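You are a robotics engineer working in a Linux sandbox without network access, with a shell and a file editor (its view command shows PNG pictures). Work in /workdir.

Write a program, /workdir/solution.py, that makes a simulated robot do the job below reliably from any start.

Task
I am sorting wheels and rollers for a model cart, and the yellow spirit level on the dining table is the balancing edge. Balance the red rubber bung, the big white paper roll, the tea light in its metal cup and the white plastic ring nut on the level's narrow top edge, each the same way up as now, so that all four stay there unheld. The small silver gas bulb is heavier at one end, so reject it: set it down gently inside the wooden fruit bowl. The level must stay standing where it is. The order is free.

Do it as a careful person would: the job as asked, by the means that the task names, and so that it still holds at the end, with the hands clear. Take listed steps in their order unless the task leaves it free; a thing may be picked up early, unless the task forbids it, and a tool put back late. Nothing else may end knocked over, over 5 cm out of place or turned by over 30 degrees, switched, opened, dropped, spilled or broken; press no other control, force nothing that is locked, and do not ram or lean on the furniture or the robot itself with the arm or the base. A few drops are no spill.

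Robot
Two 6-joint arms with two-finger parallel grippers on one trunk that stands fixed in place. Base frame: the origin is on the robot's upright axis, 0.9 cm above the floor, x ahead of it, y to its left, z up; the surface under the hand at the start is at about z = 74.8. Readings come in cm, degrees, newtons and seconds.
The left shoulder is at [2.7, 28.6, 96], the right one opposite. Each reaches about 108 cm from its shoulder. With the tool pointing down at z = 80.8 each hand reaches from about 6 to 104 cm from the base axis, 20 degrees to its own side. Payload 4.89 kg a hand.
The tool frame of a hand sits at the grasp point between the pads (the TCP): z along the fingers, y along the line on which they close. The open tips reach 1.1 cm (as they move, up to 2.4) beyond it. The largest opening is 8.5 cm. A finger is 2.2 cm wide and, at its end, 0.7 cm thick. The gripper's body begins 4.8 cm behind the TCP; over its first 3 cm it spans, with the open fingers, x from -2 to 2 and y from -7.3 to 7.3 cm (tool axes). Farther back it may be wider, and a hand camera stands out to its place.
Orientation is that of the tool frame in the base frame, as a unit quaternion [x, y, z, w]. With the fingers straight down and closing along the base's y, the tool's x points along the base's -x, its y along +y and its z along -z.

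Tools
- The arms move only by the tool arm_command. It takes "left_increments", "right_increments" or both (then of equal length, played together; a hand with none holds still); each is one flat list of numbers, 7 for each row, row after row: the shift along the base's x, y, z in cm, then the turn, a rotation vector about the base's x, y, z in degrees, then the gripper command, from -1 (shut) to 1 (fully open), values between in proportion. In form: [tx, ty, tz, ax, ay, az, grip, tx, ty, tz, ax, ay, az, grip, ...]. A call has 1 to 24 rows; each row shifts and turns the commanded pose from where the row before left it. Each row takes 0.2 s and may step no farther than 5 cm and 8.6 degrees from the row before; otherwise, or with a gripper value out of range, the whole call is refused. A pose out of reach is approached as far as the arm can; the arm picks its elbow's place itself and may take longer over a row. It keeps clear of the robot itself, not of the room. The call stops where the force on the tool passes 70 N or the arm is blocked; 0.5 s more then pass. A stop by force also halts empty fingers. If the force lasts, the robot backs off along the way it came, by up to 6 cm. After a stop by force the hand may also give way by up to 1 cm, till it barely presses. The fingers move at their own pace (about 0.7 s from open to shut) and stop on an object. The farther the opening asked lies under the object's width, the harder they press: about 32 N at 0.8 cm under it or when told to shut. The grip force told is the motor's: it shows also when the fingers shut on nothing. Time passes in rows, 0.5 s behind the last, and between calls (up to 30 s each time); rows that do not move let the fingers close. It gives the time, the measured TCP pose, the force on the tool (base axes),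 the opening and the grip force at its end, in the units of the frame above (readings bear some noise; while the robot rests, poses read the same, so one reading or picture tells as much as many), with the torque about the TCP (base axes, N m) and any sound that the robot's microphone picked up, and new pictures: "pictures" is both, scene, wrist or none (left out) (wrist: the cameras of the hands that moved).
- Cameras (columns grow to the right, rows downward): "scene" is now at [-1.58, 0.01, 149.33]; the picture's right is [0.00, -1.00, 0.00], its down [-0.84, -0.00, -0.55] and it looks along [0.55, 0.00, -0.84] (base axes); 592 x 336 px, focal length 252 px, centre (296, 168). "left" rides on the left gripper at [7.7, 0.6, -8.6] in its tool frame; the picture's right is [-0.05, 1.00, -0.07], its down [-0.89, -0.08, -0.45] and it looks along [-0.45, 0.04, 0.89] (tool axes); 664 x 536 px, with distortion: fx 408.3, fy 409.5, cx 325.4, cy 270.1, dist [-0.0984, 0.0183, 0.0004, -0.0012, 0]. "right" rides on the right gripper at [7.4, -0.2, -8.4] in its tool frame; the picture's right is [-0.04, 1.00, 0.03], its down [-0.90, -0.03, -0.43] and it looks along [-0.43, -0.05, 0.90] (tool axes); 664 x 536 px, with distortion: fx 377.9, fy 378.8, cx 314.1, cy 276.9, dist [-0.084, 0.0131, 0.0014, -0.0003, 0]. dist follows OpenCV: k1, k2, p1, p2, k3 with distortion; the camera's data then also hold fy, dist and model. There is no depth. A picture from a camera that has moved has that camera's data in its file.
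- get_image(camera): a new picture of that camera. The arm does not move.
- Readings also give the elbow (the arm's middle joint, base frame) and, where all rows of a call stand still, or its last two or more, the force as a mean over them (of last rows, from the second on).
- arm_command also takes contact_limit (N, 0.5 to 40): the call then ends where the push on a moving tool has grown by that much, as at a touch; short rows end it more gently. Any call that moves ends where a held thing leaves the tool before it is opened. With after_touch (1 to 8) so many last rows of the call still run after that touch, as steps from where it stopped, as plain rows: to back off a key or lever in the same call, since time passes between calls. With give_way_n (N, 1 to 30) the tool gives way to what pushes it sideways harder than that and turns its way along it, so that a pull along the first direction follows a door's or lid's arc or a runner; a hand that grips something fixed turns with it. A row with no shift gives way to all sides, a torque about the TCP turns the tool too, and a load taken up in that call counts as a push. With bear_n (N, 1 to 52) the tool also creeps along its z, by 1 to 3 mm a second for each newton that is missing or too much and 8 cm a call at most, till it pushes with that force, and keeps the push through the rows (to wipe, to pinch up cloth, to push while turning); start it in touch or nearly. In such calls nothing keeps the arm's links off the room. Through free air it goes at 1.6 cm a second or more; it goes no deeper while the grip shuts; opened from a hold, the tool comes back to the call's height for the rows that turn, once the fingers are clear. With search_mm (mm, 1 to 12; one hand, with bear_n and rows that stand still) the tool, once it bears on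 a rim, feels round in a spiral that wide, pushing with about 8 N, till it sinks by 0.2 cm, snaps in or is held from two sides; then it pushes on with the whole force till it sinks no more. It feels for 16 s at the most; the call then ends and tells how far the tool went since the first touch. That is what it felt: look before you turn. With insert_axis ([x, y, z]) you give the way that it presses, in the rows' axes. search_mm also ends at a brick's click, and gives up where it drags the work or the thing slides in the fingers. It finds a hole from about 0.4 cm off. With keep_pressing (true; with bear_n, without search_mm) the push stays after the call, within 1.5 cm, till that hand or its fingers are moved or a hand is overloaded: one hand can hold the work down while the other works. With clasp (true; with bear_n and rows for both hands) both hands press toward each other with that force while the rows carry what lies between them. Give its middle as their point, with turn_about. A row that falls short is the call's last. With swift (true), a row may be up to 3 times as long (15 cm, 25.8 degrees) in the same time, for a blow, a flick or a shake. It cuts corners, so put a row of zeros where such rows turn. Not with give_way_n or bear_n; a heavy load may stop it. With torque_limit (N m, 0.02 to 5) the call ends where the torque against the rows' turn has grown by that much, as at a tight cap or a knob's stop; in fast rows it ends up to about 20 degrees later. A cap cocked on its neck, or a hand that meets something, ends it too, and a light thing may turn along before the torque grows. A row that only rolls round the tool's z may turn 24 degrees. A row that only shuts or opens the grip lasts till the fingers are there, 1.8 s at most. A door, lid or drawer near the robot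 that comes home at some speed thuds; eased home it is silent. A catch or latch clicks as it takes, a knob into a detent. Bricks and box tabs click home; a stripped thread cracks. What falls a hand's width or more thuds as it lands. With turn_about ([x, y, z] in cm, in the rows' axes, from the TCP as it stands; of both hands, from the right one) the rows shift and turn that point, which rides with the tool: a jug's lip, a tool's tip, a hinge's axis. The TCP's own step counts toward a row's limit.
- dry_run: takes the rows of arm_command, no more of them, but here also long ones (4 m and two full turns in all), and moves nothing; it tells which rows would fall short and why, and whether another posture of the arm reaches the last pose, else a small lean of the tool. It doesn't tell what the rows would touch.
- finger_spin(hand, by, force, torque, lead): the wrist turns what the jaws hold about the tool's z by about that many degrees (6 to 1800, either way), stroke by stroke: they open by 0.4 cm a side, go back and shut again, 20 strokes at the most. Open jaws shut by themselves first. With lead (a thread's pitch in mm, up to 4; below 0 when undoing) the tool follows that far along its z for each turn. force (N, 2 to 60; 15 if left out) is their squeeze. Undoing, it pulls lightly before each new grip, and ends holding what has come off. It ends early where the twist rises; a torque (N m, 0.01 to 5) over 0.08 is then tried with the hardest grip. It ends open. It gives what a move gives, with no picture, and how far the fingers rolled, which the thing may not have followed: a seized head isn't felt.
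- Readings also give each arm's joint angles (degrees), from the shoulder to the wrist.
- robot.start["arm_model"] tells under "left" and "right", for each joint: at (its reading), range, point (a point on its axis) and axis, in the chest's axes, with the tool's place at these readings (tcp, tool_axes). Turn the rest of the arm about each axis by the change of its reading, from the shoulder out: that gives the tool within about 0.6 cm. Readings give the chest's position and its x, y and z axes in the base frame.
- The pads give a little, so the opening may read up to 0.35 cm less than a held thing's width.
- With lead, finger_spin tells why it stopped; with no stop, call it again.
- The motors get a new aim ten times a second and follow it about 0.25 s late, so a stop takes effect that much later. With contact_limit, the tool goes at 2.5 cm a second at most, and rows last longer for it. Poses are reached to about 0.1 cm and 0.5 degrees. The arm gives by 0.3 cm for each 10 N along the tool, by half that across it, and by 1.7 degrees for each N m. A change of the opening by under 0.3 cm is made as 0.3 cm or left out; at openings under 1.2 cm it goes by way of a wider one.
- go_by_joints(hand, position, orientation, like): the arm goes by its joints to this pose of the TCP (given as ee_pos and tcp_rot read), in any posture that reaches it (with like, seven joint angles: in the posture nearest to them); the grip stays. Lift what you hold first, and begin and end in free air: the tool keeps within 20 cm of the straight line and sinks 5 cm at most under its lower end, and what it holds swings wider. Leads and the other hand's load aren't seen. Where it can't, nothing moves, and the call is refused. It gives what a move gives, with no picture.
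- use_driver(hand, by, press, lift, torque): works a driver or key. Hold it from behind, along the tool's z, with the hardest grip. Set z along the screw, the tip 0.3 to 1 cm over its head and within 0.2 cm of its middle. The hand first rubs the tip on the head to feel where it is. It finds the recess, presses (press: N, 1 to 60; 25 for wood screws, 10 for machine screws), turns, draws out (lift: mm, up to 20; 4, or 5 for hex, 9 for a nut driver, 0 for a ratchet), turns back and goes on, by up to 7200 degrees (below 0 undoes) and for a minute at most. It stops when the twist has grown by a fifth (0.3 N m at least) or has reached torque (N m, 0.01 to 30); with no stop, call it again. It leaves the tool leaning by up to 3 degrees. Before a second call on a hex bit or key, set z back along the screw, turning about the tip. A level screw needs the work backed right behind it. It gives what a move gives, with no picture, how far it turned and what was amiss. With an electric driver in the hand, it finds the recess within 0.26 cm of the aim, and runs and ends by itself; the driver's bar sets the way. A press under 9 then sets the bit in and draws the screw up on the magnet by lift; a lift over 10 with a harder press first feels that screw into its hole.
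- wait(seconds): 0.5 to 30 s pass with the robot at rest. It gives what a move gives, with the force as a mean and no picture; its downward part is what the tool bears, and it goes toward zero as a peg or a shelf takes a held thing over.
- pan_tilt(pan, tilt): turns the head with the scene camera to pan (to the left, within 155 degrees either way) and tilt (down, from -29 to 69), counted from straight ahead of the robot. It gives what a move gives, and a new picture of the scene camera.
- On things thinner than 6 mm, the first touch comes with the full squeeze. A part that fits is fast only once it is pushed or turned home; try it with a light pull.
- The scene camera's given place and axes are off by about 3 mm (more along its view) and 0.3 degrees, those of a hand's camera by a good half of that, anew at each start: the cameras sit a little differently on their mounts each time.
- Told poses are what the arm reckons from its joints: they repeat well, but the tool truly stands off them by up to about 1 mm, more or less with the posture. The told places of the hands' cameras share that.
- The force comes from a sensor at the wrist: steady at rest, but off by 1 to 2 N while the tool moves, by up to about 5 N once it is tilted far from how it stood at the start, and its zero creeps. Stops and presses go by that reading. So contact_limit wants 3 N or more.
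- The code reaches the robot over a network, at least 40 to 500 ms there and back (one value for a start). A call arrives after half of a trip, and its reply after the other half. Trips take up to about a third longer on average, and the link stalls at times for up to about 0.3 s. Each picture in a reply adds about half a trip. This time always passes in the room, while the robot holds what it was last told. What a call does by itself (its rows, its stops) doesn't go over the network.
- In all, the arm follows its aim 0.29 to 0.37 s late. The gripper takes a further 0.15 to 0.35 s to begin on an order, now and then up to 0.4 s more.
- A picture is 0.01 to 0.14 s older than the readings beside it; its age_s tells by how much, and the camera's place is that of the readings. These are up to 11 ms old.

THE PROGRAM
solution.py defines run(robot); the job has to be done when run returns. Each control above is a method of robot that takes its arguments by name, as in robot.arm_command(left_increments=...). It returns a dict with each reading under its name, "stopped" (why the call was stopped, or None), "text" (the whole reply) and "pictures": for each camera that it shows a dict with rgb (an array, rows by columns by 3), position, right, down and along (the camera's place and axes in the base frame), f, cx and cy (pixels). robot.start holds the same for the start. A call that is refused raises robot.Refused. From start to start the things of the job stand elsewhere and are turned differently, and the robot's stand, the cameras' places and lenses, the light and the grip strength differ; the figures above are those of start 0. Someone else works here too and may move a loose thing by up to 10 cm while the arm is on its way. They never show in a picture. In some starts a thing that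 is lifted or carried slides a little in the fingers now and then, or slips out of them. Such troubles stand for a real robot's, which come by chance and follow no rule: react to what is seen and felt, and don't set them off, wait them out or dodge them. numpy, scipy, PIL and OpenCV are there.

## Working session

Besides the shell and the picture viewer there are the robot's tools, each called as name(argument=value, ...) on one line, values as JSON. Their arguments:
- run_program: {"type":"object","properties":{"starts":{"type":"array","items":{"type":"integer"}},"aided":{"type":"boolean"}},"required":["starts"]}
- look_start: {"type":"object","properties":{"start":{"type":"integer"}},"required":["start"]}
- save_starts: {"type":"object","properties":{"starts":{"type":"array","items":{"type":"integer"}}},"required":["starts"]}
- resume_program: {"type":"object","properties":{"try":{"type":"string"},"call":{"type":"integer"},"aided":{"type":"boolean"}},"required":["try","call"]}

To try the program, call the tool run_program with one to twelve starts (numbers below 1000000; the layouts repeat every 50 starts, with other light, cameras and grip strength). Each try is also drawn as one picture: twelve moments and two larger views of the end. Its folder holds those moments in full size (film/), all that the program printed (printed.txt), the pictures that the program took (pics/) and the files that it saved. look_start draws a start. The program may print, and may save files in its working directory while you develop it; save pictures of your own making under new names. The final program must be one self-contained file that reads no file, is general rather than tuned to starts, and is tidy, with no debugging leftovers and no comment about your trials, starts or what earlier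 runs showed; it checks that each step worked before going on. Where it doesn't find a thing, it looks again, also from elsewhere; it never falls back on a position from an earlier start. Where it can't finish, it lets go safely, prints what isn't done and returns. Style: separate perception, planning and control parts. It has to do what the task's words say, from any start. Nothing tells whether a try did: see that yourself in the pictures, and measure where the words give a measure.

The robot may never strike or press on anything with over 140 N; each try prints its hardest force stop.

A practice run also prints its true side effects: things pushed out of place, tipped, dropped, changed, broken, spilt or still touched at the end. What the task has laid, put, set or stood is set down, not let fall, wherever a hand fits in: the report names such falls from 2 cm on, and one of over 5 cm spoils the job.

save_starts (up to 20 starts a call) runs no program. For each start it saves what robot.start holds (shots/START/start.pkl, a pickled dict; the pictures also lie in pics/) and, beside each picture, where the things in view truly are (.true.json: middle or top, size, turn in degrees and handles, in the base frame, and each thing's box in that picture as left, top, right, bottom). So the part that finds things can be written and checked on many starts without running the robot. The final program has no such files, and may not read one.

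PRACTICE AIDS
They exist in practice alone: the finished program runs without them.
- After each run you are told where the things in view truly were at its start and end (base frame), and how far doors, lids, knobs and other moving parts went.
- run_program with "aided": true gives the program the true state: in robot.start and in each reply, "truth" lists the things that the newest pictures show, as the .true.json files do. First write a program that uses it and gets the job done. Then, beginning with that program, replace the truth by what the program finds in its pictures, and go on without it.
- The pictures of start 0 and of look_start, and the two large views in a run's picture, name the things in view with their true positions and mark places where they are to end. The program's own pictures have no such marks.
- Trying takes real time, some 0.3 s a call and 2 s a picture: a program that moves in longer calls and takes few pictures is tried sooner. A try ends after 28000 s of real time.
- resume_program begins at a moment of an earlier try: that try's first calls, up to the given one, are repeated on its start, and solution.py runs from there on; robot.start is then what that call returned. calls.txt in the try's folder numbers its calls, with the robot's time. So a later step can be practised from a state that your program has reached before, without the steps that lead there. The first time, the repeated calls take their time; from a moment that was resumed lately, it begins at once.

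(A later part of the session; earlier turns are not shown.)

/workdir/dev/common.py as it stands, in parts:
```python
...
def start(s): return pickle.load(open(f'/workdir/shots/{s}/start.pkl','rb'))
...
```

```bash
cd /workdir; cat dev/common.py dev/t_survey.py dev/t_id.py dev/mont.py; cat solution.py; ls runs
```

```text
import json,pickle,os,numpy as np,cv2
def truth(s):
    seen={}
    for c in ['scene','left','right']:
        for t in json.load(open(f'/workdir/shots/{s}/pics/000_{c}.true.json'))['things']:
            seen[t['name']+('_top' if 'top' in t else '')]=t
    return seen
def start(s): return pickle.load(open(f'/workdir/shots/{s}/start.pkl','rb'))
def starts(): return sorted(int(x) for x in os.listdir('/workdir/shots'))
def grid(ims,n):
    h=max(i.shape[0] for i in ims); w=max(i.shape[1] for i in ims)
    ims=[cv2.copyMakeBorder(i,0,h-i.shape[0],0,w-i.shape[1],cv2.BORDER_CONSTANT) for i in ims]
    while len(ims)%n: ims.append(np.zeros_like(ims[0]))
    return np.vstack([np.hstack(ims[i:i+n]) for i in range(0,len(ims),n)])
def pic(path):
    p=json.load(open(path+'.json'))
    for k in('position','right','down','along','dist'):
        if k in p: p[k]=np.array(p[k],float)
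    p['rgb']=cv2.imread(path+'.png')[:,:,::-1].copy(); return p
def project(p,X):
    d=X-p['position']; z=d@p['along']; x=d@p['right']/z; y=d@p['down']/z
    k1,k2,p1,p2,k3=p.get('dist',np.zeros(5)); r2=x*x+y*y; g=1+r2*(k1+r2*(k2+r2*k3))
    xd=x*g+2*p1*x*y+p2*(r2+2*x*x); yd=y*g+p1*(r2+2*y*y)+2*p2*x*y
    return np.stack([p['f']*xd+p['cx'],p.get('fy',p['f'])*yd+p['cy']],-1)
def plane(p,o,u,v,ur,vr,res,gridcm=0):
    a,b=np.meshgrid(np.arange(ur[0],ur[1],res),np.arange(vr[0],vr[1],res))
    X=np.array(o)+a[...,None]*np.array(u)+b[...,None]*np.array(v)
    m=project(p,X).astype(np.float32)
    im=cv2.remap(p['rgb'][:,:,::-1],m[...,0],m[...,1],cv2.INTER_CUBIC)
    if gridcm:
        ov=im.copy()
        for x in np.arange(np.ceil(ur[0]/gridcm)*gridcm,ur[1],gridcm):
            c=int(round((x-ur[0])/res)); cv2.line(ov,(c,0),(c,9999),(255,255,0)); cv2.putText(im,f'{x:g}',(c+1,10),0,.35,(0,255,0));cv2.putText(ov,f'{x:g}',(c+1,10),0,.35,(0,255,0))
        for y in np.arange(np.ceil(vr[0]/gridcm)*gridcm,vr[1],gridcm):
            c=int(round((y-vr[0])/res)); cv2.line(ov,(0,c),(9999,c),(255,255,0)); cv2.putText(im,f'{y:g}',(0,c-1),0,.35,(0,255,0));cv2.putText(ov,f'{y:g}',(0,c-1),0,.35,(0,255,0))
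        im=cv2.addWeighted(im,.7,ov,.3,0)
    return im
import glob
def pics(run,cam):
    return [pic(f[:-4]) for f in sorted(glob.glob(f'/workdir/runs/{run}/pics/*_{cam}.png'))]
from common import *
from sol import *
import time,sys
def load(run):
    log=pickle.load(open(f'/workdir/runs/{run}/log.pkl','rb')); V=[]
    for h in('left','right'):
        P=pics(run,h)[1:]
        F=[Thing(Fingers(d[h+'_grip_width']),Pose(np.array(d[h+'_ee_pos']),Rotation.from_quat(d[h+'_tcp_rot']).as_matrix())) for d in log[-4:]]
        err=np.median([camera_error(p,f) for p,f in zip(P,F)],0)
        V+=[hand_view(p,f,err) for p,f in zip(P,F)]
    return V
S=[0,2,3,5,8,9,11,12,16,17,18,19]
if __name__=='__main__':
  ims=[]
  for s in S:
    T=truth(s); t0=time.time(); V=load(f'004_start{s}'); t1=time.time()
    tb=find_table(V); t2=time.time(); lv=find_level(V,tb); bw=find_bowl(V,tb); hk=find_hook(nearest(V,bw.surface())+[View(pics(f'004_start{s}','scene')[1])],bw); t3=time.time()
    sp=busy_spots(V,tb,[lv,bw]); t4=time.time()
    print(s,'dz %.2f'%(tb.height-T['gas bulb']['foot_top_z'][0]),'weave %.1f'%tb.weave,'lv',np.round((lv.position-T['spirit level']['centre'])[:2],2),round((heading(lv.pose.rotation[:,0])-T['spirit level']['yaw']+90)%180-90,1),'%.3f %.2f'%(lv.scale,lv.score),
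      'bowl',np.round((bw.position-T['fruit bowl_top']['top'])[:2],2),'%.3f %.2f'%(bw.scale,bw.score),'hook',round((heading(hk.pose.rotation[:,0])-T['fruit bowl_top']['yaw']+180)%360-180,1),'%.2f'%hk.score,len(sp),np.round(np.diff([t0,t1,t2,t3,t4]),1))
    out=[]
    for n in['rubber bung','new tag roll','tea light','tap back nut','gas bulb']:
        d=[flat_distance(x,np.array(T[n]['centre'])) for x,b in sp]; i=int(np.argmin(d)); out.append('%d:%.1f/%.2f'%(i,d[i],-sp[i][1]))
    print('     ',out)
    g=plane_grid(tb.height,.33)[::-1,::-1]; fl,fr=laid_flat(V,[v.colour for v in V],g); im=np.clip((fl*fr[...,None]).sum(0)/(fr.sum(0)[...,None]+1e-3)*200,0,255).astype(np.uint8)[:,:,::-1].copy()
    px=lambda q:(int((g[0,0,1]-q[1])/.33),int((g[0,0,0]-q[0])/.33))
    cv2.polylines(im,[np.array([px(q) for q in tb.border[:,0]])],True,(0,255,0))
    for x,b in sp: cv2.circle(im,px(x),int(-b*25),(255,0,0))
    ims.append(im)
  cv2.imwrite('/tmp/a.png',grid(ims,4))
from t_survey import *
N={'rubber bung':BUNG,'new tag roll':ROLL,'tea light':TEA_LIGHT,'tap back nut':NUT,'gas bulb':BULB}
def go(s):
    T=truth(s);V=load(f'004_start{s}');tb=find_table(V);bw=find_bowl(V,tb);t0=time.time();V=[ClothView(v,tb) for v in V]
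    sp=[x for x in busy_spots(V,tb) if flat_distance(x,bw.position)>13][:20]
    out=f'{s} n={len(sp)} '+str([(int(np.argmin(d)),round(float(min(d)),1)) for n in N for d in [flat_distance(sp,np.array(T[n]['centre']))]])+'\n'
    for n,sh in N.items():
        F=[]
        for x in sp:
            v=nearest(V,x)
            if v: t=fit_thing(v,resting(sh,x,sh is BULB),3. if sh is not BULB else 2.1); F.append((t,colour_of(v[:3],t)))
        F.sort(key=lambda e:-e[0].score); c=np.array(T[n]['centre'])
        g=[e for e in F if flat_distance(e[0].position,c)<1.5][:1]; b=[e for e in F if flat_distance(e[0].position,c)>2.5][:2]
        def who(t): k=min((k for k in T if 'centre' in T[k]),key=lambda k:flat_distance(t.position,np.array(T[k]['centre']))); return k[-4:]+'%.0f'%flat_distance(t.position,np.array(T[k]['centre']))
        f=lambda e:'%.2f s%.2f [%.2f %.2f %.2f]'%(e[0].score,e[0].scale,*e[1])
        out+='  %-5s'%n[-4:]+(f(g[0])+' e%.2f'%flat_distance(g[0][0].position,c)+(' a%.0f'%((heading(g[0][0].axis)-T[n]['yaw']+270)%360-180) if sh is BULB else '') if g else 'MISSED')+' | '+' | '.join(f(e)+who(e[0]) for e in b[:1+(sh is BULB)])+'\n'
    return out+'  t %.1f'%(time.time()-t0)
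if __name__=='__main__':
    from multiprocessing import Pool
    for o in Pool(2).map(go,S): print(o)
import sys; from common import *
d=sys.argv[1]; n=int(sys.argv[2]); sc=float(sys.argv[3])
ims=[cv2.resize(cv2.imread(f'{d}/{x}.png'),None,fx=sc,fy=sc,interpolation=cv2.INTER_AREA if sc<1 else cv2.INTER_CUBIC) for x in sys.argv[5:]]
cv2.imwrite(sys.argv[4],grid(ims,n))
import numpy as np, pickle
from scipy.spatial.transform import Rotation as Rot, Slerp
DOWN=np.diag([-1.,1,-1])
def ori(yaw=0,pitch=0,roll=0):
    return Rot.from_euler('ZYX',[yaw,pitch,roll],degrees=True).as_matrix()@DOWN
class C:
    def __init__(s,robot):
        s.r=robot; s.last=robot.start; s.grip={'left':1.,'right':1.}
    def pose(s,h): return np.array(s.last[h+'_ee_pos']),Rot.from_quat(s.last[h+'_tcp_rot']).as_matrix()
    def move(s,goals,pictures=None,step=4.,**kw):
        d={}
        for h,(p,R) in goals.items():
            p0,R0=s.pose(h); d[h]=(np.array(p)-p0,Rot.from_matrix(R@R0.T).as_rotvec(degrees=True))
        n=int(max(max(np.linalg.norm(a)/step,np.linalg.norm(b)/8) for a,b in d.values()))+1
        k=0
        while k<n:
            m=min(24,n-k);k+=m
            a={h+'_increments':[float(x) for x in list(v[0]/n)+list(v[1]/n)+[s.grip[h]]]*m for h,v in d.items()}
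            if k==n and pictures: a['pictures']=pictures
            s.last=s.r.arm_command(**a,**kw)
            if s.last['stopped']: print('STOP',s.last['stopped']); break
        for h,(p,R) in goals.items():
            pass
        return s.last
def run(robot):
    c=C(robot)
    log=[]
    def keep(r): log.append({k:v for k,v in r.items() if k!='pictures'})
    keep(robot.start)
    c.move({h:(np.r_[c.pose(h)[0][:2],120],ori()) for h in('left','right')})
    keep(c.move({'left':([35,45,122],ori()),'right':([35,-45,122],ori())}))
    keep(robot.pan_tilt(pan=0,tilt=52))
    keep(robot.pan_tilt(pan=60,tilt=52))
    for l,r in [((45,45),(45,-8)),((66,45),(66,-8)),((66,15),(66,-38)),((45,15),(45,-38))]:
        keep(c.move({'left':([*l,120],ori(0,15)),'right':([*r,120],ori(0,15))},'wrist'))
    pickle.dump(log,open('log.pkl','wb'))
003_start14
004_start0
004_start11
004_start12
004_start16
004_start17
004_start18
004_start19
004_start2
004_start3
004_start5
004_start8
004_start9
```

View /workdir/start0/pics/000_scene.png

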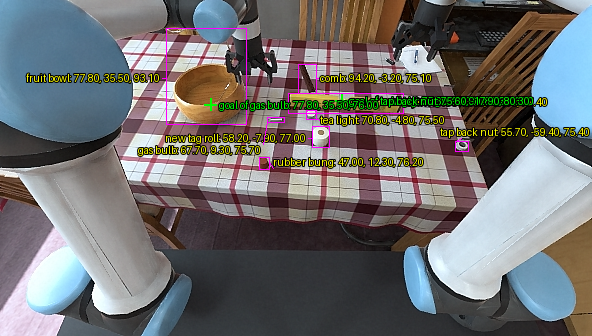

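```bash
cd /workdir/dev; ls ../runs/003_start14/pics | grep png | tr '\n' ' '; python mont.py ../runs/003_start14/pics 4 0.55 /tmp/a.png 015_right 016_right 019_right 020_right 023_right 024_right 027_right 028_right 030_right 032_right; cat ../shots/0/pics/000_scene.true.json | head -c 2500
```

```text
000_left.png 000_right.png 000_scene.png 001_left.png 001_right.png 001_scene.png 002_right.png 003_left.png 003_right.png 003_scene.png 004_scene.png 005_scene.png 006_scene.png 007_scene.png 008_left.png 009_left.png 010_left.png 012_left.png 015_right.png 016_right.png 019_right.png 020_right.png 023_right.png 024_right.png 027_right.png 028_right.png 030_right.png 032_right.png 039_right.png 039_scene.png 040_scene.png 041_right.png 042_scene.png 043_right.png {"time_s": 0.0, "things": [{"name": "rubber bung", "centre": [47.0, 12.3, 76.2], "size": [3.6, 3.6, 2.8], "yaw": 60.0, "tilt": 0, "foot_top_z": [74.8, 77.6], "box": [259, 157, 269, 169]}, {"name": "spirit level", "centre": [75.6, -17.9, 77.4], "size": [45.0, 2.2, 5.2], "yaw": -95.0, "tilt": 0, "foot_top_z": [74.8, 80.0], "box": [288, 93, 403, 113]}, {"name": "new tag roll", "centre": [58.2, -7.9, 77.0], "size": [6.0, 6.0, 4.5], "yaw": -50.0, "tilt": 0, "foot_top_z": [74.8, 79.3], "box": [312, 126, 329, 147]}, {"name": "tea light", "centre": [70.8, -4.8, 75.5], "size": [3.8, 3.8, 1.5], "yaw": 79.0, "tilt": 0, "foot_top_z": [74.8, 76.3], "box": [306, 110, 316, 119]}, {"name": "tap back nut", "centre": [55.7, -59.4, 75.4], "size": [3.8, 3.3, 1.2], "yaw": 172.0, "tilt": 0, "foot_top_z": [74.8, 76.0], "box": [455, 141, 468, 151]}, {"name": "gas bulb", "centre": [67.7, 9.3, 75.7], "size": [1.7, 6.4, 1.8], "yaw": -175.0, "tilt": 0, "foot_top_z": [74.8, 76.6], "box": [267, 117, 284, 122]}, {"name": "fruit bowl", "top":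 [77.8, 35.5, 76.0], "size": [17.6, 17.6], "yaw": -78.0}, {"name": "fruit bowl", "centre": [77.8, 35.5, 93.1], "size": [27.4, 26.7, 36.7], "yaw": -78.0, "tilt": 0, "foot_top_z": [74.8, 111.5], "box": [166, 28, 246, 124]}, {"name": "comb", "centre": [94.2, -3.2, 75.1], "size": [20.0, 3.0, 0.6], "yaw": 14.0, "tilt": 3, "foot_top_z": [74.7, 75.5], "box": [298, 64, 316, 93]}]}
```

View /tmp/a.png

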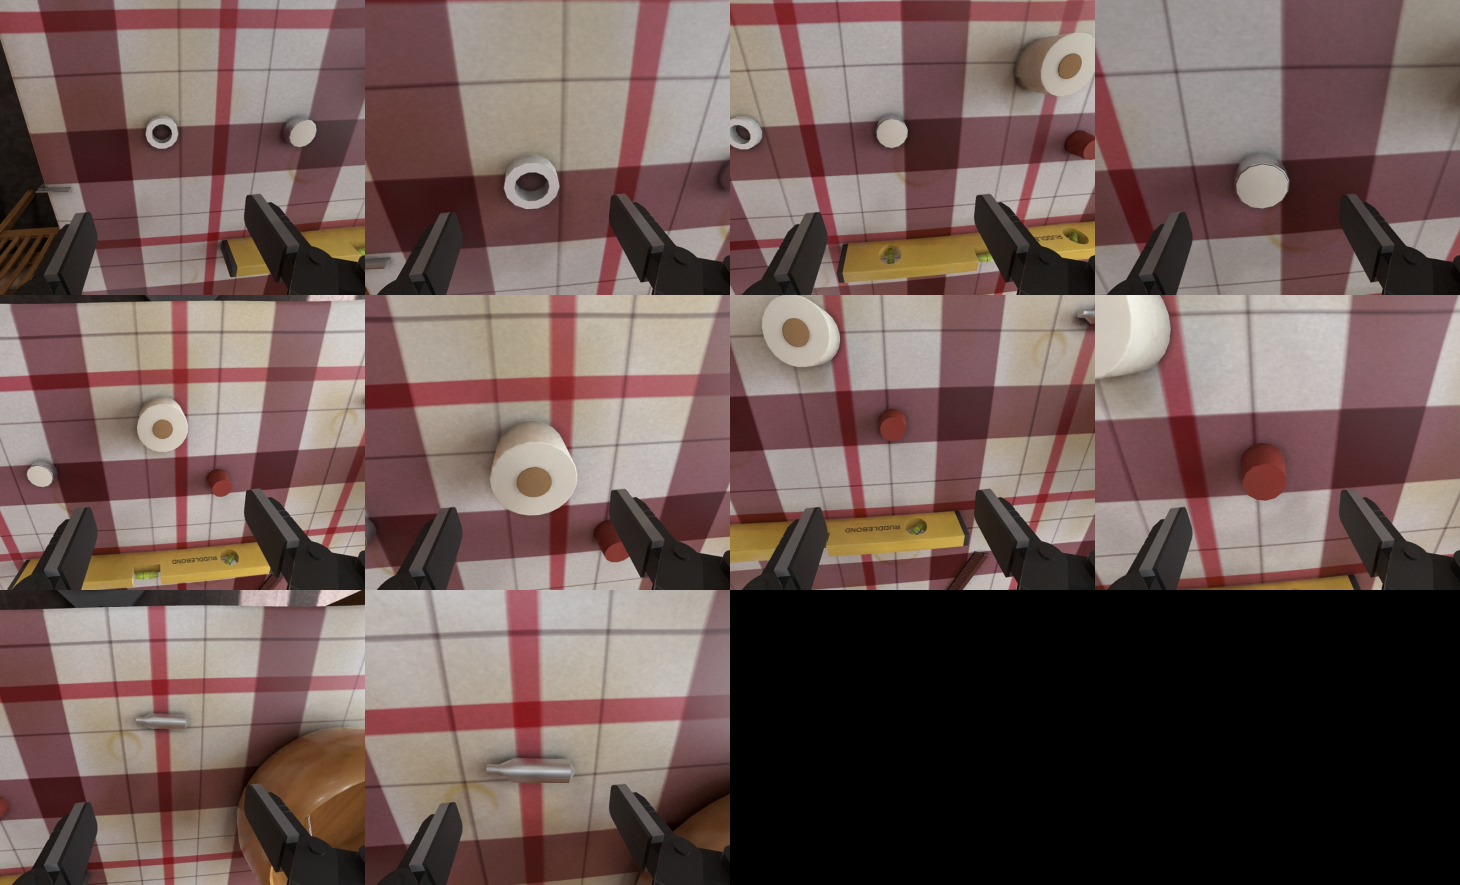

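```bash
cd /workdir/dev; python -c "
from common import *
import pprint
for s in (0,7):
    d=start(s); m=d['arm_model']
    if s==0: print([k for k in m])
    for h in ('left','right'):
        print(h, {k:v for k,v in m[h].items() if k!='joints'})
        for j in m[h]['joints']: print('   ',j)
    print(d['chest position'],d['chest axes'])
print(d['text'][:1500])
for s in range(0,38,3): d=start(s); print(d['chest position'],d['left_ee_pos'],d['right_ee_pos'],d['left_tcp_rot'])
"
```

```text
['left', 'right']
left {'at': [13.88, 21.61, 0.0, 88.59, 110.27, 90.04, 13.83], 'range': [[-170.0, 170.0], [-95.0, 112.0], [0.0, 0.0], [2.0, 164.0], [-66.0, 273.0], [-170.0, 170.0], [-175.0, 175.0]], 'point': [[6.0, 42.0, 0.0], [2.69, 28.6, 0.0], [2.69, 28.6, 0.0], [21.03, 37.56, 39.51], [56.74, 28.74, 25.98], [53.69, 16.41, 25.98], [63.42, 14.01, 15.99]], 'axis': [[0.0, 0.0, -1.0], [0.2399, 0.9708, 0.0], [0.0, 0.0, 0.0], [0.2399, 0.9708, 0.0], [-0.2399, -0.9708, 0.0], [0.9708, -0.2399, 0.0012], [-0.0014, -0.0003, 1.0]], 'slides': [False, False, False, False, False, False, False], 'tcp': [63.44, 14.02, 1.78], 'tool_axes': [[-1.0, 0.0009, -0.0014], [0.0009, 1.0, 0.0003], [0.0014, 0.0003, -1.0]]}Traceback (most recent call last):
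  File "<string>", line 9, in <module>
    for j in m[h]['joints']: print('   ',j)
             ~~~~^^^^^^^^^^
KeyError: 'joints'
```

```bash
cd /workdir/dev; python -c "
from common import *
for s in (0,7):
    d=start(s); m=d['arm_model']
    print({k:v for k,v in m['right'].items() if k!='slides'})
    print(d['chest position'],d['chest axes'])
for s in range(0,38,4): d=start(s); print(d['chest position'],d['left_ee_pos'],d['right_ee_pos'],d['left_tcp_rot'],d['arm_model']['left']['point'][0])
"
```

```text
{'at': [-3.52, 11.29, 0.0, 89.9, 101.25, 89.99, -3.52], 'range': [[-170.0, 170.0], [-95.0, 112.0], [0.0, 0.0], [2.0, 164.0], [-66.0, 273.0], [-170.0, 170.0], [-175.0, 175.0]], 'point': [[6.0, -42.0, 0.0], [6.85, -28.23, 0.0], [6.85, -28.23, 0.0], [14.35, -41.81, 41.68], [52.73, -44.17, 34.07], [53.51, -31.5, 34.07], [63.5, -32.11, 24.08]], 'axis': [[0.0, 0.0, 1.0], [0.0614, 0.9981, 0.0], [0.0, 0.0, 0.0], [0.0614, 0.9981, 0.0], [-0.0614, -0.9981, 0.0], [-0.9981, 0.0614, -0.0009], [0.001, 0.0002, -1.0]], 'tcp': [63.51, -32.11, 9.87], 'tool_axes': [[-1.0, 0.0001, -0.001], [0.0001, 1.0, 0.0002], [0.001, 0.0002, -1.0]]}
[0.03, 0.01, 96.01] [[1.0, 0.0003, 0.0], [-0.0003, 1.0, 0.0], [0.0, 0.0, 1.0]]
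{'at': [-5.57, 14.62, 0.0, 90.4, 105.0, 89.92, -5.39], 'range': [[-170.0, 170.0], [-95.0, 112.0], [0.0, 0.0], [2.0, 164.0], [-66.0, 273.0], [-170.0, 170.0], [-175.0, 175.0]], 'point': [[6.0, -42.0, 0.0], [7.34, -28.27, 0.0], [7.34, -28.27, 0.0], [16.74, -42.34, 41.12], [54.42, -46.02, 30.97], [55.66, -33.38, 30.97], [65.61, -34.33, 20.96]], 'axis': [[0.0, 0.0, 1.0], [0.097, 0.9953, 0.0], [0.0, 0.0, 0.0], [0.097, 0.9953, 0.0], [-0.097, -0.9953, 0.0], [-0.9953, 0.097, 0.0004], [-0.0003, 0.0015, -1.0]], 'tcp': [65.6, -34.31, 6.76], 'tool_axes': [[-1.0, 0.0032, 0.0003], [0.0032, 1.0, 0.0015], [-0.0003, 0.0015, -1.0]]}
[0.01, 0.01, 96.0] [[1.0, 0.0001, 0.0], [-0.0001, 1.0, 0.0], [0.0, 0.0, 1.0]]
[0.03, 0.01, 96.01] [63.43, 14.03, 97.8] [63.51, -32.08, 105.85] [0.0, 1.0, 0.0, 0.001] [6.0, 42.0, 0.0]
[0.01, -0.0, 96.01] [57.52, 24.13, 109.24] [58.76, -35.49, 108.43] [0.001, 1.0, 0.0, 0.0] [6.0, 42.0, 0.0]
[0.02, -0.01, 96.0] [54.42, 13.37, 103.57] [67.82, -36.15, 107.17] [0.0, 1.0, 0.0, 0.0] [6.0, 42.0, 0.0]
[0.0, 0.01, 95.98] [50.81, 23.64, 107.81] [53.34, -17.29, 100.98] [0.001, 1.0, 0.001, 0.0] [6.0, 42.0, 0.0]
[0.0, -0.0, 96.01] [62.3, 25.84, 101.78] [62.35, -27.42, 107.59] [0.0, 1.0, 0.0, 0.0] [6.0, 42.0, 0.0]
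[0.01, 0.01, 95.99] [55.45, 8.07, 103.29] [47.24, -36.92, 102.75] [0.0, 1.0, 0.0, -0.001] [6.0, 42.0, 0.0]
[0.02, -0.0, 95.99] [64.3, 28.99, 104.84] [63.46, -28.91, 102.27] [-0.001, 1.0, 0.0, 0.001] [6.0, 42.0, 0.0]
[-0.0, 0.01, 96.0] [58.64, 20.9, 99.99] [52.17, -20.46, 99.45] [0.0, 1.0, 0.0, 0.0] [6.0, 42.0, 0.0]
[-0.0, 0.0, 95.97] [56.18, 33.87, 107.57] [53.71, -16.0, 108.15] [0.0, 1.0, 0.0, 0.0] [6.0, 42.0, 0.0]
[0.0, 0.01, 96.0] [54.73, 12.34, 99.28] [51.54, -35.31, 98.75] [-0.001, 1.0, 0.0, 0.0] [6.0, 42.0, 0.0]
```

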